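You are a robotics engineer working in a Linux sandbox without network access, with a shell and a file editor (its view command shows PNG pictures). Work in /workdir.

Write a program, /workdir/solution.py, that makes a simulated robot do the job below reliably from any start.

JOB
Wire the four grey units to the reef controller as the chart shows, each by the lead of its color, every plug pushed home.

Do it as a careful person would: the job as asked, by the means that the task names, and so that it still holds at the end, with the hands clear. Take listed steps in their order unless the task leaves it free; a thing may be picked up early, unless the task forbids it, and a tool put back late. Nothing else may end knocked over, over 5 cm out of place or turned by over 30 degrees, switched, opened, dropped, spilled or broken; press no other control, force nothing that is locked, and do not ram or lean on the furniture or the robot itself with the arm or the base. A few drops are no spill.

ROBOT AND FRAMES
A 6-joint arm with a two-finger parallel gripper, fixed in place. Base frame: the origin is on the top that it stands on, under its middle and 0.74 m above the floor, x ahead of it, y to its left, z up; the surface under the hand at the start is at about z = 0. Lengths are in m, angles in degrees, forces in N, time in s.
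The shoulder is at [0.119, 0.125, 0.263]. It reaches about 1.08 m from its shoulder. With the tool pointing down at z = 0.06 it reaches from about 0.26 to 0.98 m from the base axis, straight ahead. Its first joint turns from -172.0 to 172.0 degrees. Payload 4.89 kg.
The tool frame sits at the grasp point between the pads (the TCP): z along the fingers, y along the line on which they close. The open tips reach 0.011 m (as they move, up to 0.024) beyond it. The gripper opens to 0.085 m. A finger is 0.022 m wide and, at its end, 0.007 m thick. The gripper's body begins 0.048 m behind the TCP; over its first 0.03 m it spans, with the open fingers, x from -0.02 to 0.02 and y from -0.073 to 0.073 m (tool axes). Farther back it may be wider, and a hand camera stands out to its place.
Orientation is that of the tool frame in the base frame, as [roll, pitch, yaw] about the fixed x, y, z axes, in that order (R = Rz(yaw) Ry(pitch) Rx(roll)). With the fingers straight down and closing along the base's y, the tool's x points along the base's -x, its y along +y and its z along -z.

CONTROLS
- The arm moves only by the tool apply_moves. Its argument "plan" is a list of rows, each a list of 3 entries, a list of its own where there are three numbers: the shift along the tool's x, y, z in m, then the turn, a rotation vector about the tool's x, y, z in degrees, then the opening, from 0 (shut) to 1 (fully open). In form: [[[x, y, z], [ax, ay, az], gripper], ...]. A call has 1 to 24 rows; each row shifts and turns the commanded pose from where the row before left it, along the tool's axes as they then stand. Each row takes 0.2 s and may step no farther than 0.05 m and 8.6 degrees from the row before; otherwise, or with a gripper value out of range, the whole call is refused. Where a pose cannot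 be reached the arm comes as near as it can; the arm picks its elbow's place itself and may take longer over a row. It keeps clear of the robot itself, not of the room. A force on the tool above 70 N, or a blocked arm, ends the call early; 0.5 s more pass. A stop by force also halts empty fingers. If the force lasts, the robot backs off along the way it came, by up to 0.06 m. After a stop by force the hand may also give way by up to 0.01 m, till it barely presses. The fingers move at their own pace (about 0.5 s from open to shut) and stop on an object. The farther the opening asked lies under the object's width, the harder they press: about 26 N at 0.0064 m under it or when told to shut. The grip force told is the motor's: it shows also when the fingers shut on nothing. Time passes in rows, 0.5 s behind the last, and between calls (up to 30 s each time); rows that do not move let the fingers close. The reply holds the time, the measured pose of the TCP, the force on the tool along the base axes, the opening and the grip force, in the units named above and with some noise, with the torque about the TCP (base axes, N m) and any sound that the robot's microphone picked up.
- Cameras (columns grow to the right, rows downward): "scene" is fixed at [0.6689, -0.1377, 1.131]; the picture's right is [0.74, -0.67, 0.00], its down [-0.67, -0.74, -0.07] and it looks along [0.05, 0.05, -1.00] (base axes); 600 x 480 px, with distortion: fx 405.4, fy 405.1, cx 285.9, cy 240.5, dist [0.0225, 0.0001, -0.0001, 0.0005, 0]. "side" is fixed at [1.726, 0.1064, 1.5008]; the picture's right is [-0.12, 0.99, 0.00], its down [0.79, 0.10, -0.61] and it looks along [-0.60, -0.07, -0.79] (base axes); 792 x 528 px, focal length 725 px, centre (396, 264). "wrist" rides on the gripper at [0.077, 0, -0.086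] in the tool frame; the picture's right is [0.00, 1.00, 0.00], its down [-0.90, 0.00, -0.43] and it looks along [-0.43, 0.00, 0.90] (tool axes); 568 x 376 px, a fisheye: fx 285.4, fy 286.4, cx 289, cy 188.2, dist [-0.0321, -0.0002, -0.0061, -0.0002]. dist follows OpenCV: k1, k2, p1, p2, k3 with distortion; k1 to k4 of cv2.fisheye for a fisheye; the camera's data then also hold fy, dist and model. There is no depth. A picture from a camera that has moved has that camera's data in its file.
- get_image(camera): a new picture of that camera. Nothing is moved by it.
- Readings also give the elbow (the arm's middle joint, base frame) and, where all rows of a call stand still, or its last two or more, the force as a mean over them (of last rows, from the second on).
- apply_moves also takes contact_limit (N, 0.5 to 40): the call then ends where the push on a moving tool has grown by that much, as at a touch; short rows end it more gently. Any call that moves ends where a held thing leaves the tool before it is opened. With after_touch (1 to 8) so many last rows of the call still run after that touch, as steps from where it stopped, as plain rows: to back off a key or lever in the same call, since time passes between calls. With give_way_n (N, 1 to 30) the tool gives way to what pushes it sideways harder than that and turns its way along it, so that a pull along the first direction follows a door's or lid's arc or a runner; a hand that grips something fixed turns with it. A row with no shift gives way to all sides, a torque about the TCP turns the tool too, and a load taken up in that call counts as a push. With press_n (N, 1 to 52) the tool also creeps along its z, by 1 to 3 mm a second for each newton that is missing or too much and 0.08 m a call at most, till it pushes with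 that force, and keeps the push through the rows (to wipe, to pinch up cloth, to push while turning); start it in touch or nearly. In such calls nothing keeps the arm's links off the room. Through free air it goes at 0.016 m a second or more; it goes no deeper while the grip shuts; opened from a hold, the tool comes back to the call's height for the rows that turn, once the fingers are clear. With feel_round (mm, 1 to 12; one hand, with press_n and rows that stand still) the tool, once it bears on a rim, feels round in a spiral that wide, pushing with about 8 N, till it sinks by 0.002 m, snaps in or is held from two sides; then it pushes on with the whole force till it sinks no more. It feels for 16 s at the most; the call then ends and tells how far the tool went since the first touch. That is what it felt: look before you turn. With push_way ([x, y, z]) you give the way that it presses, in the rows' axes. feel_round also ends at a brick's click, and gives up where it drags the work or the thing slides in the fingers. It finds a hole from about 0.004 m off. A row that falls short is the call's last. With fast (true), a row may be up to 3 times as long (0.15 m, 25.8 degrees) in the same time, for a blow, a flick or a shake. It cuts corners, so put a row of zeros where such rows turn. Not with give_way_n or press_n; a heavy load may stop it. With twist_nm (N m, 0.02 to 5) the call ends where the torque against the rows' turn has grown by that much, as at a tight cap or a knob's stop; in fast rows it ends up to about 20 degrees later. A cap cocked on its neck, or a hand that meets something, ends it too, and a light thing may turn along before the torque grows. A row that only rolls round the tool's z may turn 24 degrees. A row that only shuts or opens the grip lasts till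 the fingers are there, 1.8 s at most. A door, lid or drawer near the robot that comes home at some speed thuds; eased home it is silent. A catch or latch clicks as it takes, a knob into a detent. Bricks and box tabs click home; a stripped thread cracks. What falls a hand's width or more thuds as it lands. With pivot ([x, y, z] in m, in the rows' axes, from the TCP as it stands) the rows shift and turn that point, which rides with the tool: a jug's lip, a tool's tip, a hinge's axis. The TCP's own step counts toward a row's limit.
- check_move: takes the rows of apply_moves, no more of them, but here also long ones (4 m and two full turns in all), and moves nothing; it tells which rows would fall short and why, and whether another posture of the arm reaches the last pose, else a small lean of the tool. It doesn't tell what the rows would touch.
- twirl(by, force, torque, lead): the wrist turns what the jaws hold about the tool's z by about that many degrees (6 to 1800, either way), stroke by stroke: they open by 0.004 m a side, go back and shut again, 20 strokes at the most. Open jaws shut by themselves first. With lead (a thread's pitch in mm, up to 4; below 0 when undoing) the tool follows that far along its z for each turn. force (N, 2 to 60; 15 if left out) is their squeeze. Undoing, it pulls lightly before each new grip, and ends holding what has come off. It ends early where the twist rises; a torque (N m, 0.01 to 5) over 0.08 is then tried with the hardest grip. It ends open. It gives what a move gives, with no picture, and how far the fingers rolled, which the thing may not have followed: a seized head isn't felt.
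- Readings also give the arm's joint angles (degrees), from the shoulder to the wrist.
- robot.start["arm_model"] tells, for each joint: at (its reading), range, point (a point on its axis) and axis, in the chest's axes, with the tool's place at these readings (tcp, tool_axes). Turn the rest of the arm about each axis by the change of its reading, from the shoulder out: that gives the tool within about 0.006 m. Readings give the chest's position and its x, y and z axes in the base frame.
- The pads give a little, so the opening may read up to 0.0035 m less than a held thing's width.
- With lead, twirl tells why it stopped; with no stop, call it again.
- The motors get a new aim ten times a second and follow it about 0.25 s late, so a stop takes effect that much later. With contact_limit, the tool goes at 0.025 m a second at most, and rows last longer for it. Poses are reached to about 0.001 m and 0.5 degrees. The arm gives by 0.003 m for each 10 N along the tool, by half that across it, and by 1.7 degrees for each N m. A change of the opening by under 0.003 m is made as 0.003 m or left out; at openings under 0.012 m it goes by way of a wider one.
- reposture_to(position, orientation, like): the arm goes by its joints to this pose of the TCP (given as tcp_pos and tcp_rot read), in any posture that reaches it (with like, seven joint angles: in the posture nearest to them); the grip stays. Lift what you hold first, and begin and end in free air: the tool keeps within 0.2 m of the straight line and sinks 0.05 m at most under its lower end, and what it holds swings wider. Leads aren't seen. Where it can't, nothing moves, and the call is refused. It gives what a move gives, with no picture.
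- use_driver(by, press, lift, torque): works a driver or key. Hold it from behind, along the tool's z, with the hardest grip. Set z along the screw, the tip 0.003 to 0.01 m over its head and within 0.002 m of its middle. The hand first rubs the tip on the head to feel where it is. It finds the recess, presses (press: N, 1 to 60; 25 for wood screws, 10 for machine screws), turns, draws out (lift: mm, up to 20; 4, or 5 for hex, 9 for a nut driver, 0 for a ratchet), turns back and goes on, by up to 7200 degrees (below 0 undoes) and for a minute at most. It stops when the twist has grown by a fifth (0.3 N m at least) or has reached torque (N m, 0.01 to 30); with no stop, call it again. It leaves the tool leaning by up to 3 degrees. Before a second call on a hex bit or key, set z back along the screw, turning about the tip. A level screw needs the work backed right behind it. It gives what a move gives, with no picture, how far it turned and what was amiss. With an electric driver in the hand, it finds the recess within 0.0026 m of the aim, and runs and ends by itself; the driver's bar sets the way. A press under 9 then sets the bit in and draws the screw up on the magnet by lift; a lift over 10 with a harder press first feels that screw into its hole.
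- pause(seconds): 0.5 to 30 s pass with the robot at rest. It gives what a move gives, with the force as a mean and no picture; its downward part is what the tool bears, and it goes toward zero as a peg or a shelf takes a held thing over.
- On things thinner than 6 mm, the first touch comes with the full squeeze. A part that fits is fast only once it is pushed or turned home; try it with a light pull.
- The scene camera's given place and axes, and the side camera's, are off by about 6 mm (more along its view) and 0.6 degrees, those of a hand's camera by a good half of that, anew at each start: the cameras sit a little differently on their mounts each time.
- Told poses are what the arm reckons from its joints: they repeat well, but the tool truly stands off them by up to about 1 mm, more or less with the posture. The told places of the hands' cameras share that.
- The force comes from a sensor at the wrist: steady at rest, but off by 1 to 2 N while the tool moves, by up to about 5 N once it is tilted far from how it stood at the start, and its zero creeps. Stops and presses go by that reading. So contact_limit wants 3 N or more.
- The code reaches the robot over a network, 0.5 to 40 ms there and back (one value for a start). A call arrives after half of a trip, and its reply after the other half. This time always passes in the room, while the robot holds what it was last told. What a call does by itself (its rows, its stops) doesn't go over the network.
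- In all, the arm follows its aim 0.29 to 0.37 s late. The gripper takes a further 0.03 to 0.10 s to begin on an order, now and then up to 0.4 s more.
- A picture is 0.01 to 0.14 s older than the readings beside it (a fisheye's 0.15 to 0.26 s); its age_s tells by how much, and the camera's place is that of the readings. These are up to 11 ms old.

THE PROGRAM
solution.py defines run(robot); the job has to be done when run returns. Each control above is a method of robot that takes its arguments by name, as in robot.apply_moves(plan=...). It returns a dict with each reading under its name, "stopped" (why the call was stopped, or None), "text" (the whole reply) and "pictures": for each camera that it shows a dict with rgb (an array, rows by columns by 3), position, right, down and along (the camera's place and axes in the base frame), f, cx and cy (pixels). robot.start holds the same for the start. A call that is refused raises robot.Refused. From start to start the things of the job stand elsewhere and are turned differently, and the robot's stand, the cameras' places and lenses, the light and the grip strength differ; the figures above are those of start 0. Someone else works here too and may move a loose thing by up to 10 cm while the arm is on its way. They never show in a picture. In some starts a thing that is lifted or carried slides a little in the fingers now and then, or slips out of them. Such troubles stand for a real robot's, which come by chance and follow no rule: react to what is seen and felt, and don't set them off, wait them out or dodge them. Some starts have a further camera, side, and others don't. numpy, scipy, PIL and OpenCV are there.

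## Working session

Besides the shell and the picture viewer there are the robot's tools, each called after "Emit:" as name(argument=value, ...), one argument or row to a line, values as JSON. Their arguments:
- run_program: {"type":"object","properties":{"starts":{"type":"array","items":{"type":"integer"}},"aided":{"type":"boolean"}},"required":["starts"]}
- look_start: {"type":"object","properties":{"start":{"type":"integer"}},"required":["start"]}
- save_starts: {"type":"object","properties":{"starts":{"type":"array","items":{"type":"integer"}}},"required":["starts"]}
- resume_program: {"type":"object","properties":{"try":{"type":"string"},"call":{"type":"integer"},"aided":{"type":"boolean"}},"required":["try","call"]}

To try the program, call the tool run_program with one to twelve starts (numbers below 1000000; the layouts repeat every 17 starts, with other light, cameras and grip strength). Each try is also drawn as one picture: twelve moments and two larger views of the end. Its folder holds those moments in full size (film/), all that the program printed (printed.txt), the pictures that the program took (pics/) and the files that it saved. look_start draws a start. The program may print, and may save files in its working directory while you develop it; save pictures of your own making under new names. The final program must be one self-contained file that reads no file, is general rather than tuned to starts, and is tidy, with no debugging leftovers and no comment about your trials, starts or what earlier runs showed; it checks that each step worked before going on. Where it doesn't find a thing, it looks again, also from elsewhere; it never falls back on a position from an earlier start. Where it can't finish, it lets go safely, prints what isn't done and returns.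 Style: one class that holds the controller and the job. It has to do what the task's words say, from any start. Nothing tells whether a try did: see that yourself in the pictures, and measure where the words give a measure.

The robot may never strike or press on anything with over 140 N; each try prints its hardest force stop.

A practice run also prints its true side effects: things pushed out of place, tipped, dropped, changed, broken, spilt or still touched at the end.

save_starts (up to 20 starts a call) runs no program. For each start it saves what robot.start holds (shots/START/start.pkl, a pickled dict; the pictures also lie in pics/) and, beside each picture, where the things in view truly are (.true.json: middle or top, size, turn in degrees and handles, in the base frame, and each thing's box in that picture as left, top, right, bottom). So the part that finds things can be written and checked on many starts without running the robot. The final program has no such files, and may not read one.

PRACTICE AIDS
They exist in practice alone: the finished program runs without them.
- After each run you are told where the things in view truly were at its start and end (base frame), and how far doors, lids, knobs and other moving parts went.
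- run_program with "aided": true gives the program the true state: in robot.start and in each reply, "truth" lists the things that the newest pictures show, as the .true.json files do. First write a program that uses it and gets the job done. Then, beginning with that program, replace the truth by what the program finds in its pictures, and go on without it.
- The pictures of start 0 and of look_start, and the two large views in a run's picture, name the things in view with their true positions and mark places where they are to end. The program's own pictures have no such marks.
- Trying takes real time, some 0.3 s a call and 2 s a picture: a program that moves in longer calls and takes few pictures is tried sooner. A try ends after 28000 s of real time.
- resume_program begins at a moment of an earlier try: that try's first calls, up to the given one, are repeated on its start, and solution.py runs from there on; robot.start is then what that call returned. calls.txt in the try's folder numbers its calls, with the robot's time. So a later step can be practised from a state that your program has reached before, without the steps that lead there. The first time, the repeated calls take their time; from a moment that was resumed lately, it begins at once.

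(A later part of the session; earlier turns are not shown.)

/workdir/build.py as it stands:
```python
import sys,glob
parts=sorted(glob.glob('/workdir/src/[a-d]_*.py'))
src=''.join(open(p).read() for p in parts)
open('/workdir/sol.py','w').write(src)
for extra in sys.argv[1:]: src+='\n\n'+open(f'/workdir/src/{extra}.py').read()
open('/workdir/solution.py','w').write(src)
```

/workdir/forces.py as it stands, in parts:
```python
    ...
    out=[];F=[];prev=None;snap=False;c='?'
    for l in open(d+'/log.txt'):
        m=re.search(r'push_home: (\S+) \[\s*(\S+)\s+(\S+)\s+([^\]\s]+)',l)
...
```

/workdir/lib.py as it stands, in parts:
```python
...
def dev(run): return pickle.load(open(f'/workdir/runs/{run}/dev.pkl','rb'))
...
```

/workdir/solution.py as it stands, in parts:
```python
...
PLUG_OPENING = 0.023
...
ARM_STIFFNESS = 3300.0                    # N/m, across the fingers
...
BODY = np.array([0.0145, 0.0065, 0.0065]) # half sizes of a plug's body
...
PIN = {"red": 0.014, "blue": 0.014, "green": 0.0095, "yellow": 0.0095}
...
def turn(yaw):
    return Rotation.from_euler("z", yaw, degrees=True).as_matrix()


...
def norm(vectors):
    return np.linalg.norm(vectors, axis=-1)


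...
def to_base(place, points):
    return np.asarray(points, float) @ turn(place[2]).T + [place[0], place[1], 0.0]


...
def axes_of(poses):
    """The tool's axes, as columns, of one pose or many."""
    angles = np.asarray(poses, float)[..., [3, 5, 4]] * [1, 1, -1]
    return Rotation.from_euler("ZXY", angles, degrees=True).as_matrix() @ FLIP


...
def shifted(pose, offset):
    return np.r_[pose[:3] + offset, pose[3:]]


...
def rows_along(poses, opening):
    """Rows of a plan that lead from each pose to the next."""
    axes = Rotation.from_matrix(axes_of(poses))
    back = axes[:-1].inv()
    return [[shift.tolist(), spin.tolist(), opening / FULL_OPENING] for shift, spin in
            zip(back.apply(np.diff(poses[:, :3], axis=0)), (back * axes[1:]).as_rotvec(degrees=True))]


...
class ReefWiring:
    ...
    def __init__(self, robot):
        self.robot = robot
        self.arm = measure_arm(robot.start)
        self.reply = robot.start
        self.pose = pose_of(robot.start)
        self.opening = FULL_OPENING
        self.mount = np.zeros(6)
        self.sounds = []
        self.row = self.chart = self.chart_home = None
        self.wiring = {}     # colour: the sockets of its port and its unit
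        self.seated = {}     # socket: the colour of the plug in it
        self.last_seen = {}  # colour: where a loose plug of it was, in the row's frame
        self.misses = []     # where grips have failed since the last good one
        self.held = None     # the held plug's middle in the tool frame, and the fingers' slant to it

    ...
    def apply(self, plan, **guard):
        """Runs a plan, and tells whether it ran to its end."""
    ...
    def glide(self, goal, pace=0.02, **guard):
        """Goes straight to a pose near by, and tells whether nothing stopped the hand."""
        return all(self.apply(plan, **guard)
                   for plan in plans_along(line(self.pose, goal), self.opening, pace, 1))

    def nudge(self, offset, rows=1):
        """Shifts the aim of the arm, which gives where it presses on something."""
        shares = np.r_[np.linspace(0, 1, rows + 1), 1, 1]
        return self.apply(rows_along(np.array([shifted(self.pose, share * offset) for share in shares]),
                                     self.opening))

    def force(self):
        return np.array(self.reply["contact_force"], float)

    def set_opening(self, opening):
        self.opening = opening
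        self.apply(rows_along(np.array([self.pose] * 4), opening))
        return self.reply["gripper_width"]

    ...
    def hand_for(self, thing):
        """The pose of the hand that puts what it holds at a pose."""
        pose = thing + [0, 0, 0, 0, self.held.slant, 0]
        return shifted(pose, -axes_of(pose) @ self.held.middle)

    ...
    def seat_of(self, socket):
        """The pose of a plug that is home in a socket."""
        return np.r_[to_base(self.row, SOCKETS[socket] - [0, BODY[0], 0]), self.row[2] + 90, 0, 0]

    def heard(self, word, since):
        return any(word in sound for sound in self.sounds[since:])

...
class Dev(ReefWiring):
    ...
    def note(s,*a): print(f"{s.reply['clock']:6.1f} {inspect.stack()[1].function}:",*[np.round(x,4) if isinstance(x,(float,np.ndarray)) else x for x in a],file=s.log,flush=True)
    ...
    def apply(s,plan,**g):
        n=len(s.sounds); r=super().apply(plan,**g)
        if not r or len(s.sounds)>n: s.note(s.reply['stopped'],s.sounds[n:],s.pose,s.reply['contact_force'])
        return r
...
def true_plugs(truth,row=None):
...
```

```bash
cd /workdir && cat > t23.py <<'E'
from solution import *
import lib,glob,re,pickle
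R=[]
for d in sorted(glob.glob('runs/014_start*')):
    D=lib.dev(d[5:]); L=open(d+'/log.txt').read().split('\n'); P=D['pics']
    for k,p in enumerate(P):
        if 'in_hand' in p['tag'] and 'measure' in P[k-1]['tag'] and 'measure' in P[k-2]['tag']:
            l=[l for l in L if l.startswith(f"{P[k-1]['clock']:6.1f} measure_plug")][0]; c=l.split()[2]
            n=[float(x) for x in re.findall(r'-?\d+\.?\d*',l.split(c)[1])]; est=np.r_[to_base(p['row'],n[:3]),n[3:6]]
            q=min(true_plugs(P[k-1]['truth']),key=lambda a:norm(a[1][:3]-est[:3]))[1]
            l=[l for l in L if l.startswith(f"{p['clock']:6.1f} plug_in: inhand")][0].replace('float64','')
            h=[float(x) for x in re.findall(r'-?\d+\.?\d*',l.split('inhand')[1])]
            e=(q[:3]-est[:3])@turn(est[3])*1000
            R.append(dict(run=d,c=c,a=P[k-2],b=P[k-1],h=p,est=est,true=q,inhand=h))
            if abs(h[2])>1.1 or abs(h[3])>4 or abs(q[4])>3 or h[0]>3: print(d[9:],c,'true-est',e.round(1),'z',q[2].round(4),est[2],'tilt',q[4],est[4].round(1),'| inhand',h[:4])
pickle.dump(R,open('meas14.pkl','wb'))
E
python t23.py;  w(){ awk -v a=$2 -v b=$3 '$1>=a && $1<=b' runs/$1/log.txt | grep -v picture | sed -e 's/  */ /g' | cut -c1-130; }; w 014_start3 120 168
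```

```text
start11 red true-est [ 0.4 -0.1 -0.4] z 0.007 0.0074 tilt 0.0 1.2 | inhand [0.4, -0.3, -0.4, -5.0]
start11 green true-est [0.7 0.1 0.2] z 0.008 0.0078 tilt 0.0 0.2 | inhand [0.2, 0.1, -1.7, -7.0]
start14 blue true-est [ 1.4  0.9 -0.7] z 0.007 0.007699999999999999 tilt 0.0 0.1 | inhand [1.4, -0.5, 0.7, -6.0]
start14 red true-est [6.  0.6 0.2] z 0.007 0.006799999999999999 tilt 0.0 -0.7 | inhand [6.1, 0.6, 0.4, -3.0]
start14 green true-est [ 1.  -0.8  0.5] z 0.007 0.006499999999999999 tilt 0.0 2.2 | inhand [2.2, -0.6, 1.6, 0.0]
start15 blue true-est [ 1.2  0.2 -1.6] z 0.007 0.0086 tilt 1.0 -0.8 | inhand [1.1, -0.2, 2.2, 0.0]
start15 red true-est [1.5 0.5 0.4] z 0.007 0.0066 tilt 0.0 0.6 | inhand [1.8, -0.0, 0.6, -6.0]
start16 red true-est [ 4.8  0.4 -0.1] z 0.007 0.0071 tilt 0.0 -0.9 | inhand [4.7, 0.0, 0.8, 0.0]
start16 green true-est [0.1 0.3 0.4] z 0.007 0.0066 tilt 0.0 0.4 | inhand [0.4, -0.4, 0.4, -9.0]
start16 green true-est [ 0.8  0.5 -0.5] z 0.008 0.0085 tilt 6.0 -5.0 | inhand [0.3, -0.6, 0.3, 1.0]
start2 yellow true-est [ 0.1  0.2 -2.2] z 0.007 0.0092 tilt 0.0 -0.6 | inhand [0.2, 0.1, 2.7, -1.0]
start3 blue true-est [ 0.2  1.2 -2.1] z 0.0094 0.0115 tilt 16.0 -13.7 | inhand [0.9, -0.2, 2.0, 3.0]
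start3 red true-est [4.7 1.  1.4] z 0.007 0.0056 tilt 0.0 0.5 | inhand [4.6, 0.1, 0.9, 0.0]
start3 green true-est [ 0.5  0.6 -0.1] z 0.009 0.0091 tilt 10.0 -9.5 | inhand [-0.6, 0.5, 0.9, 1.0]
start3 green true-est [-0.2  0.6 -1.8] z 0.009 0.0108 tilt 5.0 -4.5 | inhand [-0.1, -0.3, 2.2, 1.0]
start4 blue true-est [ 1.1 -0.  -0.7] z 0.007 0.0077 tilt 0.0 4.4 | inhand [-0.1, 0.1, 1.7, 2.0]
start4 blue true-est [ 0.2  0.1 -1.1] z 0.0085 0.0096 tilt 14.0 -12.0 | inhand [1.2, 0.6, 1.8, 1.0]
start4 green true-est [ 0.9  0.7 -1.9] z 0.007 0.0089 tilt 0.0 2.0 | inhand [-0.4, 0.3, 1.8, 3.0]
start5 yellow true-est [ 0.8 -0.   0.8] z 0.007 0.0062 tilt 0.0 1.4 | inhand [1.0, -0.1, 0.2, -6.0]
start5 green true-est [ 0.7  0.7 -1.1] z 0.008 0.0091 tilt 4.0 -1.8 | inhand [0.2, 0.4, 1.4, 2.0]
start8 red true-est [ 4.9  0.  -0.4] z 0.007 0.0074 tilt 0.0 -0.9 | inhand [5.5, 0.6, 0.6, -9.0]
start8 red true-est [1.4 0.5 0.2] z 0.0078 0.0076 tilt 7.0 -6.4 | inhand [0.8, 0.5, -0.9, 0.0]
start9 yellow true-est [ 0.1 -0.3 -1.9] z 0.007 0.0089 tilt 0.0 1.3 | inhand [0.0, -0.1, 2.2, 1.0]
start9 green true-est [-0.  -0.1 -2.6] z 0.0089 0.0115 tilt -12.0 10.9 | inhand [-1.2, -0.1, 1.7, -1.0]
start9 red true-est [ 4.3  0.3 -0.8] z 0.007 0.0078 tilt 0.0 -0.6 | inhand [4.0, -0.9, 0.3, 0.0]
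 121.2 measure_plug: blue [0.3908 0.0275 0.0069] [169.8531 -1.3264 0. ] 0.9356 0.0
 129.3 pick: blue [0. 8. 0.] [ 0.291 -0.5843 0.8046] [ 1.7506 0. 21.4617] 0.0133 [-0.3 0.1 0. ]
 129.3 wire_one_plug: landing -0.138 -1.0
 156.4 plug_in: inhand ('blue', array([0.6, 0. , 0.2]), 'tilt', np.float64(1.0), 'w', 0.013)
 159.2 push_home: 13.2 [ 0.2831 -0.2825 0.1 ] [-0.0354 0.0353 -0.01 ]
 160.5 push_home: 11.7 [-2.1196 -1.6993 1. ] [-0.0777 -0.0354 0.04 ]
 161.8 push_home: 9.6 [-0.8415 -6.7891 -0.8 ] [-0.1697 -0.0426 0. ]
 163.1 push_home: 6.9 [-0.5595 -5.9403 -0.9 ] [-0.1838 -0.0002 0.01 ]
 164.4 push_home: 5.9 [-0.8388 -9.3347 -1.9 ] [-0.2757 -0.0356 0. ]
 165.7 push_home: 5.2 [ -2.1063 -14.4272 -1.3 ] [-0.4243 0.0137 0.04 ]
 167.0 push_home: 4.9 [ -1.323 -19.7297 -2.7 ] [-0.4738 0.0207 0.03 ]
```

```bash
cd /workdir && grep -E " 15[56]\.[0-9]" runs/014_start3/calls.txt; grep locate_sockets: runs/014_start3/log.txt; cat > src/x1.py <<'E'
class X(Dev):
    def work(s,changes,pivot):
        poses=s.pose+np.vstack([np.zeros(6),changes,changes[-1],changes[-1]])
        poses[:,:3]-=(axes_of(poses)-axes_of(s.pose))@pivot
        return s.apply(rows_along(poses,s.opening))
    def push(s,home,mode):
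        R=turn(s.row[2]); inward=R[:,1]; pin=PIN['blue']
        rest,t0,since=s.force(),np.array(s.reply['torque']),len(s.sounds)
        pivot=s.held.middle+(BODY[0]+pin-0.005)*inward@axes_of(home)
        s.nudge((home-s.pose)[:3]-inward*(pin-0.001),rows=2); top=0
        for k in range(20):
            F=s.force()-rest; T=np.array(s.reply['torque'])-t0-np.cross(axes_of(s.pose)@pivot,F)
            push,short=-F@inward,(home-s.pose)[:3]@inward; top=max(top,push)
            s.note(mode,round(short*1000,1),(F@R).round(1),(T@R).round(2),(s.pose-home)[3:5].round(1))
            if s.heard('snap',since) or push>(14 if short>pin-0.003 else 36): break
            c=np.r_[0.0025*inward,0,0,0]
            if mode>=1 and short<pin-0.003: c+=np.r_[(F+push*inward)/5000,3*T[2],3*T@R[:,0]+(0.35 if short<0.006 else 0),0]
            ch=[c]
            if mode==2 and short<0.006: ch=[c+[0,0,0,a,b,0] for a,b in ((0.7,1.2),(-0.7,1.2),(-0.7,-1.2),(0,0))]
            s.work(np.array(ch),pivot)
        s.nudge(-inward*max(push-1,0)/ARM_STIFFNESS)
        return s.heard('snap',since),top,short
def run(robot):
    s=X(robot); s.row=np.array([0.5379,-0.0278,44.9726]); s.opening=0.0; s.chart=np.array([0.38,0.33,62.])
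    s.held=SimpleNamespace(colour='blue',middle=np.array([0.00175,0,0.0215]),slant=8.0)
    home=s.hand_for(s.seat_of(5)); inward=turn(s.row[2])[:,1]; rng=np.random.default_rng(0)
    for dz,dp,dh in ((0,0,0),(0,3,0),(0,-3,0),(1,-6,1),(-1,6,-1),(1.5,0,2),(-1.5,0,0),(0,-10,0)):
        res=[]
        for mode in (2,1,0):
            tip=s.held.middle+0.028*inward@axes_of(home)
            h=home+[0,0,dz/1000,dh,dp,0]; h[:3]-=(axes_of(h)-axes_of(home))@tip
            s.glide(shifted(h,-0.021*inward)); s.note('TRIAL',dz,dp,dh)
            ok,top,short=s.push(h,mode); res.append(f"m{mode}:{'ok' if ok else 'FAIL'} {top:.0f} @{short*1000:.0f}")
            if ok:
                s.set_opening(PLUG_OPENING); s.glide(home); s.set_opening(0.0)
            s.nudge(-0.026*inward,rows=5)
        print(dz,dp,dh,*res)
E
python build.py dev x1; sed -i 's/self.arm = measure_arm(robot.start)/self.arm = None/' solution.py
```

```text
72 156.4 s apply_moves
73 156.4 s get_image
  98.5 locate_sockets: [-4.9687 -0.9585 -0.8052 -5.0646  1.8398 -1.2763] [ 0.5378 -0.0278 44.9405] 35 0.2152
```

Emit:
resume_program(
  try="014_start3",
  call=72,
)

```text
start 3: the program ran to its end; ended at 570 s after 288 calls; force stops 0; side effects: rc blue b is still touched; picture: runs/015_start3/film.png
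truly, at the start (base frame, m): red control lead middle [0.328, -0.302, 0.003]; red plug middle [0.183, -0.281, 0.007], turned 51.0 degrees; red plug middle [0.27, -0.171, 0.007], turned 53.0 degrees; blue control lead middle [0.883, 0.214, 0.005]; blue plug middle [0.764, 0.225, 0.007], turned 76.0 degrees; blue plug middle [0.792, 0.268, 0.007], turned 80.0 degrees; green control lead middle [0.287, -0.199, 0.004]; green plug middle [0.191, -0.148, 0.007], turned 49.0 degrees; green plug middle [0.222, -0.109, 0.007], turned 47.0 degrees; yellow control lead middle [0.804, 0.246, 0.003]; yellow plug middle [0.662, 0.261, 0.007], turned 55.0 degrees; yellow plug middle [0.742, 0.375, 0.007], turned 55.0 degrees; wiring chart middle [0.338, 0.28, 0.133], turned 62.0 degrees
truly, at the end (base frame, m): red control lead middle [0.328, -0.302, 0.003]; red plug middle [0.183, -0.281, 0.007], turned 51.0 degrees; red plug middle [0.27, -0.171, 0.007], turned 53.0 degrees; blue control lead middle [0.651, -0.136, 0.014]; blue plug middle [0.512, -0.18, 0.007], turned 96.0 degrees; blue plug middle [0.614, -0.015, 0.048], turned 45.0 degrees; green control lead middle [0.287, -0.199, 0.004]; green plug middle [0.191, -0.148, 0.007], turned 49.0 degrees; green plug middle [0.222, -0.109, 0.007], turned 47.0 degrees; yellow control lead middle [0.804, 0.246, 0.003]; yellow plug middle [0.662, 0.261, 0.007], turned 55.0 degrees; yellow plug middle [0.742, 0.375, 0.007], turned 55.0 degrees; wiring chart middle [0.385, 0.33, 0.133], turned 62.0 degrees
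0 0 0 m2:ok 18 @1 m1:ok 26 @-2 m0:ok 28 @-2
0 3 0 m2:ok 16 @-1 m1:ok 23 @2 m0:ok 20 @-2
0 -3 0 m2:ok 33 @2 m1:FAIL 16 @11 m0:FAIL 16 @11
1 -6 1 m2:FAIL 18 @11 m1:FAIL 19 @11 m0:FAIL 19 @11
-1 6 -1 m2:ok 25 @-3 m1:ok 23 @-2 m0:ok 36 @-0
1.5 0 2 m2:FAIL 17 @11 m1:FAIL 18 @11 m0:FAIL 18 @11
-1.5 0 0 m2:ok 17 @-2 m1:ok 20 @-0 m0:FAIL 37 @3
0 -10 0 m2:FAIL 38 @9 m1:FAIL 44 @9 m0:FAIL 37 @8
```

```bash
cd /workdir && sed -e 's/  */ /g' -e 's/push: //' runs/015_start3/log.txt | grep -v "apply" | cut -d' ' -f3- | head -75; grep -c pop runs/015_start3/log.txt
```

```text
run: TRIAL 0 0 0
2 13.0 [-0.4 -0.2 0.2] [ 0.03 -0.05 -0.03] [0. 0.1]
2 11.4 [-3. -2.3 0.4] [ 0.02 -0.09 -0.02] [-0.3 -0.1]
2 9.9 [-3.1 -6.5 -0.3] [ 0.07 -0.09 -0.04] [-0.2 -0.3]
2 6.8 [-2.2 -5.7 -0.5] [-0.01 -0.07 -0. ] [-0.4 -0.3]
2 6.0 [-1.1 -9.3 -1.1] [ 0.02 -0.09 -0.03] [-0.4 -0.6]
2 4.9 [ -0.1 -13.9 -1.6] [-0.02 -0.07 -0.03] [-0.5 -0.6]
2 4.1 [ 0.9 -17.5 -2.2] [-0.1 -0.06 -0.02] [-0.8 -0.5]
2 0.5 [ 0.6 -14. -2.2] [-0.02 0.01 0.01] [-0.9 -0.1]
run: TRIAL 0 0 0
1 13.6 [-0.1 0.1 0.1] [-0.02 -0.03 -0. ] [ 0.1 -0.1]
1 11.2 [ 0.1 -2.7 -1.6] [-0.05 -0.11 -0.03] [ 0.1 -0.3]
1 8.6 [ 1.3 -3.5 -3.3] [ 0.02 -0.02 -0. ] [ 0.1 -0.4]
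1 7.5 [-1.1 -6.9 0. ] [-0.04 -0.05 -0. ] [ 0.2 -0.6]
1 4.6 [-1.6 -6.4 0. ] [-0.13 -0.07 -0.01] [ 0.2 -0.6]
1 4.0 [-0.8 -9.5 0.2] [-0.1 -0.02 -0. ] [ 0.2 -0.8]
1 3.2 [ 1.1 -17.3 -0.3] [ 0.01 -0.03 0. ] [-0. -1.3]
1 2.7 [ -0.1 -20.9 -0.5] [-0.04 -0.04 -0. ] [-0.1 -1.3]
1 2.2 [ -1.4 -25.7 -2. ] [-0. -0.07 -0.02] [-0.2 -1.2]
1 -1.6 [ 1.7 -23.9 -1.5] [ 0.13 -0.11 0.07] [-0. -0.6]
run: TRIAL 0 0 0
0 13.6 [ 0.6 -0.1 0. ] [0.02 0.11 0.05] [-0.1 0.2]
0 11.2 [ 0.8 0.3 -0.1] [-0.04 0.14 0.04] [-0.1 0.2]
0 9.3 [-0.3 -3.8 -0.4] [0.01 0.11 0.04] [0.1 0. ]
0 7.8 [ 0.7 -7.1 -0.5] [-0.08 0.15 0.05] [-0.1 -0.3]
0 5.2 [-0.4 -6.5 -0.7] [-0.05 0.09 0.03] [-0. -0.3]
0 4.5 [ -1.5 -10.4 -0.9] [-0.1 0.09 0.04] [ 0.1 -0.6]
0 3.7 [ -1.3 -14.8 -1. ] [-0.09 0.06 0.02] [-0. -1.]
0 2.9 [ -1.3 -21.5 -1.1] [0. 0.11 0.04] [-0. -1.3]
0 2.3 [ -0.3 -27.7 -2.5] [0.05 0.06 0.02] [-0.2 -1.7]
0 -1.6 [ 0.7 -23.5 -1.1] [0.02 0.1 0.09] [-0.1 -1.3]
run: TRIAL 0 3 0
2 12.6 [-0.1 -0.4 -0.1] [ 0.05 -0.02 -0. ] [-0. 0.]
2 10.7 [-1.1 -1.8 2.3] [-0.01 -0.03 -0.01] [0.1 0. ]
2 8.8 [ 1.3 -4.9 0.3] [-0.04 -0.01 0. ] [-0.1 -0.2]
2 8.0 [ 0.8 -8.1 0.2] [-0.04 0.02 0.01] [-0. -0.5]
2 5.2 [-1.5 -6.9 0.4] [-0.01 0. 0.01] [-0. -0.8]
2 4.2 [ 0.3 -9.9 0.3] [-0.24 0.06 0.03] [-0. -0.8]
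2 2.7 [ 0.8 -16.5 -0.3] [-0.07 0.08 0.01] [-0. -1.6]
2 -1.0 [ -0.9 -13.6 -0.5] [-0.14 0.09 0.01] [ 0.1 -1.2]
run: TRIAL 0 3 0
1 13.3 [ 0.2 -0.5 -0.4] [ 0.11 0.04 -0. ] [ 0.1 -0.1]
1 11.4 [-0.8 -3.7 -0.7] [ 0.14 -0.02 -0.01] [ 0.1 -0.3]
1 9.9 [ 0.6 -7.8 -0.7] [0.11 0.06 0.01] [ 0.1 -0.6]
1 7.7 [-0.1 -6.7 0.5] [ 0.03 -0.01 -0.02] [-0. -0.3]
1 7.3 [ 0. -11.5 -1.1] [ 0.11 0.05 -0. ] [ 0.1 -0.3]
1 6.3 [ -0.4 -17. -1.1] [-0. 0.04 0.01] [-0. -0.4]
1 5.1 [ -0.7 -19.8 -1. ] [-0.08 -0.03 -0.02] [-0.1 -0.7]
1 4.2 [ -0.3 -23.3 -0.8] [-0.09 0.01 -0.03] [-0.1 -1. ]
1 1.5 [ 0.9 -22.4 -0.4] [-0.11 -0.02 -0.01] [-0.1 -0.9]
run: TRIAL 0 3 0
0 13.3 [-0.4 0.4 -0.1] [-0.06 -0.06 -0.02] [0.3 0.1]
0 10.8 [-0.4 0.6 -0.2] [-0.1 -0.07 -0.03] [0.3 0.1]
0 8.5 [-1.3 -3.5 0.4] [-0.07 -0.04 -0.02] [ 0.3 -0.1]
0 7.5 [-2.1 -5.9 0.4] [-0.11 -0.04 0.01] [ 0.3 -0.3]
0 4.6 [-1.6 -4.9 0.4] [-0.06 0.03 0.01] [ 0.3 -0.2]
0 3.7 [-1.9 -9.3 0.3] [-0.1 0.01 -0.02] [ 0.3 -0.6]
0 2.7 [ -1.4 -13.6 0.3] [-0.07 -0.02 -0.01] [ 0.3 -0.9]
0 1.6 [ -1.5 -19.5 0.7] [-0.15 0.02 0. ] [ 0.3 -1.3]
0 -2.4 [ -1.3 -16. 0.3] [-0.12 0. -0.03] [ 0.3 -1. ]
run: TRIAL 0 -3 0
2 14.3 [-1.4 -2.3 1.1] [-0.01 -0.07 -0.02] [ 0. -0.2]
2 12.6 [-3.2 -4.2 1.7] [ 0.03 -0.14 -0.02] [ 0. -0.3]
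2 11.1 [-2.5 -7.9 2.1] [ 0.02 -0.15 -0.02] [ 0. -0.5]
2 8.8 [-3. -7.1 2.3] [ 0.06 -0.04 0.01] [ 0. -0.3]
2 8.6 [ -0.3 -13.9 -2.1] [ 0.07 -0.01 0.02] [-0.1 -0.8]
2 8.4 [ 0.4 -20.5 -1.7] [ 0.1 -0.05 0.02] [-0.1 -1.2]
2 8.0 [ -0.8 -26.6 -4.4] [ 0.1 -0.14 -0.01] [-0.1 -1.2]
2 7.9 [ -1.6 -33.3 -2.7] [ 0.35 -0.07 -0.01] [-0.1 -1.2]
2 2.4 [ -0.8 -22.6 -0.1] [ 0.09 -0.14 0.03] [-0.2 0.6]
run: TRIAL 0 -3 0
1 12.9 [0.1 0.5 0.1] [-0.1 0.02 0. ] [-0.2 0.1]
1 11.5 [-2. -3. -0.3] [-0.01 -0.06 0.01] [-0.1 -0.2]
1 11.3 [ -0.8 -10.7 -2.3] [ 0.05 -0.03 0. ] [-0.2 -0.8]
1 11.0 [ -1.1 -16.2 -4.4] [ 0.03 0.01 -0.01] [-0.2 -1.3]
12
```

```bash
cd /workdir && cat > src/x1.py <<'E'
class X(Dev):
    def work(s,changes,pivot):
        poses=s.pose+np.vstack([np.zeros(6),changes,changes[-1],changes[-1]])
        poses[:,:3]-=(axes_of(poses)-axes_of(s.pose))@pivot
        return s.apply(rows_along(poses,s.opening))
    def push(s,home,mode):
        R=turn(s.row[2]); inward=R[:,1]; pin=PIN['blue']
        rest,t0,since=s.force(),np.array(s.reply['torque']),len(s.sounds)
        pivot=s.held.middle+(BODY[0]+pin-0.005)*inward@axes_of(home)
        s.nudge((home-s.pose)[:3]-inward*(pin-0.001),rows=2); top=0; last=1
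        if mode==3:
            s.apply(rows_along(np.array([s.pose]*4),0.0),press_n=28,feel_round=5,push_way=(inward@axes_of(s.pose)).tolist())
            s.note(s.reply['text'][:400].replace('\n',' | '))
            top=push=(rest-s.force())@inward; short=(home-s.pose)[:3]@inward
        for k in range(20*(mode==4)):
            F=s.force()-rest; T=np.array(s.reply['torque'])-t0-np.cross(axes_of(s.pose)@pivot,F)
            push,short=-F@inward,(home-s.pose)[:3]@inward; top=max(top,push)
            s.note(mode,round(short*1000,1),(F@R).round(1),(T@R).round(2),(s.pose-home)[3:5].round(1))
            if s.heard('snap',since) or push>(16 if short>pin-0.002 else 36): break
            c=np.r_[0.002*inward,0,0,0]
            if short<pin-0.002: c+=np.r_[(F+push*inward)/8000,0,0,0]
            ch=[c]
            if push>5 and last-short<0.0012:
                ch=[c+np.r_[R@[0.0022*np.sin(a),0,-0.003*np.cos(a)],np.sin(a),2*np.cos(a),0] for a in np.arange(7)*np.pi/3]+[c]
            last=short
            s.work(np.array(ch),pivot)
        s.nudge(-inward*max(push-1,0)/ARM_STIFFNESS)
        return s.heard('snap',since),top,short
def run(robot):
    s=X(robot); s.row=np.array([0.5379,-0.0278,44.9726]); s.opening=0.0; s.chart=np.array([0.38,0.33,62.])
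    s.held=SimpleNamespace(colour='blue',middle=np.array([0.00175,0,0.0215]),slant=8.0)
    home=s.hand_for(s.seat_of(5)); inward=turn(s.row[2])[:,1]; rng=np.random.default_rng(0)
    for dz,dp,dh in ((0,0,0),(0,-3,0),(1,-6,1),(-1,6,-1),(1.5,0,2),(-2.5,0,0),(2.5,0,0),(0,10,0),(-4,0,0),(0,-10,0)):
        res=[]
        for mode in (4,3):
            tip=s.held.middle+0.028*inward@axes_of(home)
            h=home+[0,0,dz/1000,dh,dp,0]; h[:3]-=(axes_of(h)-axes_of(home))@tip
            s.glide(shifted(h,-0.021*inward)); s.note('TRIAL',dz,dp,dh); t=s.reply['clock']
            ok,top,short=s.push(h,mode); res.append(f"m{mode}:{'ok' if ok else 'FAIL'} {top:.0f} @{short*1000:.0f} {s.reply['clock']-t:.0f}s")
            if ok:
                s.set_opening(PLUG_OPENING); s.glide(home); s.set_opening(0.0)
            s.nudge(-0.026*inward,rows=5)
        print(dz,dp,dh,*res)
E
python build.py dev x1; sed -i 's/self.arm = measure_arm(robot.start)/self.arm = None/' solution.py
```

```text
(no output)
```

Emit:
resume_program(
  try="014_start3",
  call=72,
)

```text
start 3: the program ran to its end; ended at 588 s after 214 calls; force stops 0; side effects: rc blue b is still touched; picture: runs/016_start3/film.png
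truly, at the start (base frame, m): red control lead middle [0.328, -0.302, 0.003]; red plug middle [0.183, -0.281, 0.007], turned 51.0 degrees; red plug middle [0.27, -0.171, 0.007], turned 53.0 degrees; blue control lead middle [0.883, 0.214, 0.005]; blue plug middle [0.764, 0.225, 0.007], turned 76.0 degrees; blue plug middle [0.792, 0.268, 0.007], turned 80.0 degrees; green control lead middle [0.287, -0.199, 0.004]; green plug middle [0.191, -0.148, 0.007], turned 49.0 degrees; green plug middle [0.222, -0.109, 0.007], turned 47.0 degrees; yellow control lead middle [0.804, 0.246, 0.003]; yellow plug middle [0.662, 0.261, 0.007], turned 55.0 degrees; yellow plug middle [0.742, 0.375, 0.007], turned 55.0 degrees; wiring chart middle [0.338, 0.28, 0.133], turned 62.0 degrees
truly, at the end (base frame, m): red control lead middle [0.328, -0.302, 0.003]; red plug middle [0.183, -0.281, 0.007], turned 51.0 degrees; red plug middle [0.27, -0.171, 0.007], turned 53.0 degrees; blue control lead middle [0.653, -0.136, 0.015]; blue plug middle [0.513, -0.18, 0.007], turned 97.0 degrees; blue plug middle [0.616, -0.017, 0.048], turned 47.0 degrees; green control lead middle [0.287, -0.199, 0.004]; green plug middle [0.191, -0.148, 0.007], turned 49.0 degrees; green plug middle [0.222, -0.109, 0.007], turned 47.0 degrees; yellow control lead middle [0.804, 0.246, 0.003]; yellow plug middle [0.662, 0.261, 0.007], turned 55.0 degrees; yellow plug middle [0.742, 0.375, 0.007], turned 55.0 degrees; wiring chart middle [0.385, 0.33, 0.133], turned 62.0 degrees
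0 0 0 m4:ok 20 @-0 21s m3:FAIL 2 @3 6s
0 -3 0 m4:ok 21 @-1 24s m3:FAIL 1 @4 16s
1 -6 1 m4:ok 23 @-2 21s m3:FAIL 3 @7 10s
-1 6 -1 m4:ok 21 @-1 21s m3:ok 3 @-3 16s
1.5 0 2 m4:ok 21 @0 20s m3:FAIL 2 @3 9s
-2.5 0 0 m4:ok 16 @-1 20s m3:FAIL 2 @2 8s
2.5 0 0 m4:FAIL 17 @13 10s m3:FAIL 2 @2 10s
0 10 0 m4:ok 21 @-1 23s m3:ok 1 @-4 8s
-4 0 0 m4:ok 19 @-0 20s m3:FAIL 2 @2 10s
0 -10 0 m4:ok 29 @-1 21s m3:FAIL 2 @6 17s
```

```bash
cd /workdir && sed -e 's/  */ /g' -e 's/push: //' runs/016_start3/log.txt | grep -v "apply: None" | cut -d' ' -f3- | cut -c1-330 | head -48;  grep "apply: [^N]" runs/016_start3/log.txt | cut -c1-260
```

```text
run: TRIAL 0 0 0
4 12.8 [ 0.4 -0.9 0. ] [0.15 0.05 0.01] [0. 0.1]
4 11.7 [-3. -3. 0.3] [ 0.14 -0.06 -0.01] [-0.2 0. ]
4 10.4 [-1.3 -5.7 -0.3] [ 0.14 -0.03 -0.02] [-0.4 -0.2]
4 7.8 [ 0. -5.7 -0.2] [0.1 0.06 0.01] [-0.4 -0.2]
4 6.6 [-0.3 -6.9 -0.5] [0.07 0.1 0.03] [-0.4 -0.3]
4 6.0 [ -0.4 -10.2 -1.6] [ 0.07 0.03 -0. ] [-0.4 -0.6]
4 4.9 [ -1.8 -12. -0.8] [0.06 0.02 0. ] [-0.1 -0.7]
4 3.9 [ -0.7 -16. -2.9] [0.14 0.04 0.01] [-0.5 -0.8]
4 1.5 [ -0.8 -14.4 -0.7] [ 0.02 -0.08 -0.02] [ 0. -1.]
4 1.5 [ 0.4 -19. -2.3] [ 0.1 -0.07 0. ] [-0. -1.2]
4 -0.4 [ 0.9 -20.2 -2.6] [0.28 0.03 0.09] [-0.2 -1.1]
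run: TRIAL 0 0 0
apply: stopped in row 3: it sank and bears again, or is held from two sides; the commanded pose is now the measured one [] [ 0.5981 0.0006 0.0637 134.8934 3.8 -0.0998] [0.9, -1.1, 0.0]
clock: 191.8 | tcp_pos: [0.5981, 0.0006, 0.0637] | tcp_rot: [179.9, -3.8, 134.9] | contact_force: [0.9, -1.1, 0.0] | mean force: [6.93, -7.07, -0.46] | torque: [-0.06, -0.03, 0.01] | gripper_width: 0.013 | finger_force: 40.7 | joint angles: [-15.3, 29.5, 0.0, 115.7, 141.9, 88.1, 29.8] | elbow: [0.2641, -0.0481, 0.6329] | joints 
run: TRIAL 0 -3 0
4 13.7 [ 0.3 0.3 -0.6] [-0.04 0.04 0.02] [-0.1 0.3]
4 12.3 [-0.3 -3.5 -1.9] [-0.06 -0.01 0.01] [-0.1 0. ]
4 9.5 [-1. -4.2 -3. ] [-0.05 -0. 0.02] [-0.1 -0.1]
4 8.9 [-0.3 -6.2 -3.5] [-0.07 0.04 0.01] [-0.1 -0.2]
4 6.0 [-1. -2.8 -1.8] [-0.16 -0.01 0.01] [-0.1 -0.1]
4 5.9 [-0.5 -6.4 -1.1] [-0.14 0.05 0.02] [-0.1 -0.4]
4 4.4 [-0.9 -9.8 -2.4] [ 0.05 -0.05 -0. ] [-0.1 -0.5]
4 4.2 [ 0.4 -13.9 -3.9] [0.07 0. 0.03] [-0.1 -0.8]
4 3.1 [ 0.1 -15.2 -2.6] [0.07 0.06 0.04] [-0.1 -0.7]
4 0.6 [ -0.2 -14.6 -2.6] [0.02 0.01 0.01] [-0.1 -0.8]
4 0.4 [ 0.2 -20.2 -2.2] [0.08 0.04 0.03] [-0.1 -1. ]
4 -1.2 [ 0.2 -21. -2.2] [0.27 0.06 0.08] [-0.2 -0.6]
run: TRIAL 0 -3 0
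apply: stopped in row 3: it sank and bears again, or is held from two sides; the commanded pose is now the measured one [] [ 0.5987 0.0016 0.0642 135.4131 2.4027 2.6976] [0.9, -1.0, -1.1]
clock: 243.0 | tcp_pos: [0.5987, 0.0016, 0.0642] | tcp_rot: [-177.3, -2.4, 135.3] | contact_force: [0.9, -1.0, -1.1] | mean force: [5.36, -7.52, -0.39] | torque: [-0.01, -0.03, -0.01] | gripper_width: 0.013 | finger_force: 40.6 | joint angles: [-13.7, 29.8, 0.0, 114.9, 141.3, 91.1, 30.9] | elbow: [0.2669, -0.043, 0.632] | joints
run: TRIAL 1 -6 1
4 13.6 [ 0.1 -0.1 -0.3] [ 0.03 0.02 -0.01] [0. 0.]
4 11.6 [ 0.8 -2. -1.3] [0.04 0.1 0.01] [ 0. -0.1]
4 9.9 [-1.6 -3.2 -2.4] [0.05 0.04 0.01] [ 0.1 -0.2]
4 9.2 [ 0. -6.9 -3.6] [0.07 0.14 0.02] [ 0. -0.5]
4 7.8 [-0.5 -8.4 -4. ] [0.06 0.07 0.03] [ 0. -0.5]
4 7.7 [ -1.9 -13.6 -2.8] [0.11 0.11 0.01] [ 0. -0.8]
4 4.6 [ -0.6 -11.2 -3.7] [ 0.17 0. -0.03] [-0.1 -0.6]
4 4.5 [ 0.2 -15.6 -3.1] [0.22 0.06 0.03] [-0.1 -0.8]
4 2.9 [ 0.6 -16.6 -6.1] [0.26 0.04 0.03] [ 0. -0.8]
4 2.6 [ -0.9 -22.6 -5. ] [ 0.28 0.02 -0.01] [-0.1 -1.1]
4 -2.0 [ 0.3 -16.4 -3.1] [ 0.17 -0. -0.11] [-0.3 -0.5]
run: TRIAL 1 -6 1
apply: stopped in row 3: it sank and bears again, or is held from two sides; the commanded pose is now the measured one [] [ 0.5998 -0.0003 0.0675 134.9 -0. 1.8 ] [1.2, -2.5, -0.8]
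clock: 284.9 | tcp_pos: [0.5998, -0.0003, 0.0675] | tcp_rot: [-178.2, 0.0, 134.9] | contact_force: [1.2, -2.5, -0.8] | mean force: [5.44, -5.51, -2.3] | torque: [0.08, 0.01, -0.01] | gripper_width: 0.013 | finger_force: 40.8 | joint angles: [-13.7, 29.1, 0.0, 116.4, 144.6, 91.6, 31.4] | elbow: [0.2631, -0.0418, 0.6341] | joints 
run: TRIAL -1 6 -1
4 13.0 [-0.1 -0.4 0.9] [-0.05 -0.05 -0.02] [ 0.1 -0.1]
 191.8 apply: stopped in row 3: it sank and bears again, or is held from two sides; the commanded pose is now the measured one [] [  0.5981   0.0006   0.0637 134.8934   3.8     -0.0998] [0.9, -1.1, 0.0]
 243.0 apply: stopped in row 3: it sank and bears again, or is held from two sides; the commanded pose is now the measured one [] [  0.5987   0.0016   0.0642 135.4131   2.4027   2.6976] [0.9, -1.0, -1.1]
 284.9 apply: stopped in row 3: it sank and bears again, or is held from two sides; the commanded pose is now the measured one [] [  0.5998  -0.0003   0.0675 134.9     -0.       1.8   ] [1.2, -2.5, -0.8]
 334.1 apply: stopped in row 3: it sank and bears again, or is held from two sides; the commanded pose is now the measured one ['heard: snap'] [  0.5942   0.003    0.062  133.633    7.7003  -0.4955] [1.1, -2.0, 0.0]
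 378.8 apply: stopped in row 3: it sank and bears again, or is held from two sides; the commanded pose is now the measured one [] [  0.5982   0.0016   0.0661 137.0131   1.5001   0.4998] [0.6, -1.2, -0.2]
 419.0 apply: stopped in row 3: it sank and bears again, or is held from two sides; the commanded pose is now the measured one [] [  0.5974   0.001    0.0634 134.9265   3.8001   0.3991] [0.7, -0.9, -0.6]
 445.1 apply: stopped in row 3: it sank and bears again, or is held from two sides; the commanded pose is now the measured one [] [  0.5972   0.0014   0.063  135.1      3.9     -0.    ] [1.1, -1.3, -1.6]
 488.2 apply: stopped in row 3: it sank and bears again, or is held from two sides; the commanded pose is now the measured one ['heard: snap'] [  0.5948   0.0034   0.0604 134.9562   8.4001  -0.2968] [0.2, -1.3, -0.4]
 534.3 apply: stopped in row 3: it sank and bears again, or is held from two sides; the commanded pose is now the measured one [] [  0.5971   0.0016   0.0637 134.5387   3.7002   0.5987] [1.9, -1.1, -0.1]
 584.2 apply: stopped in row 3: it sank and bears again, or is held from two sides; the commanded pose is now the measured one [] [  0.5968   0.0017   0.0707 136.3287  -9.4028  -1.3812] [1.5, -1.7, -0.2]
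```

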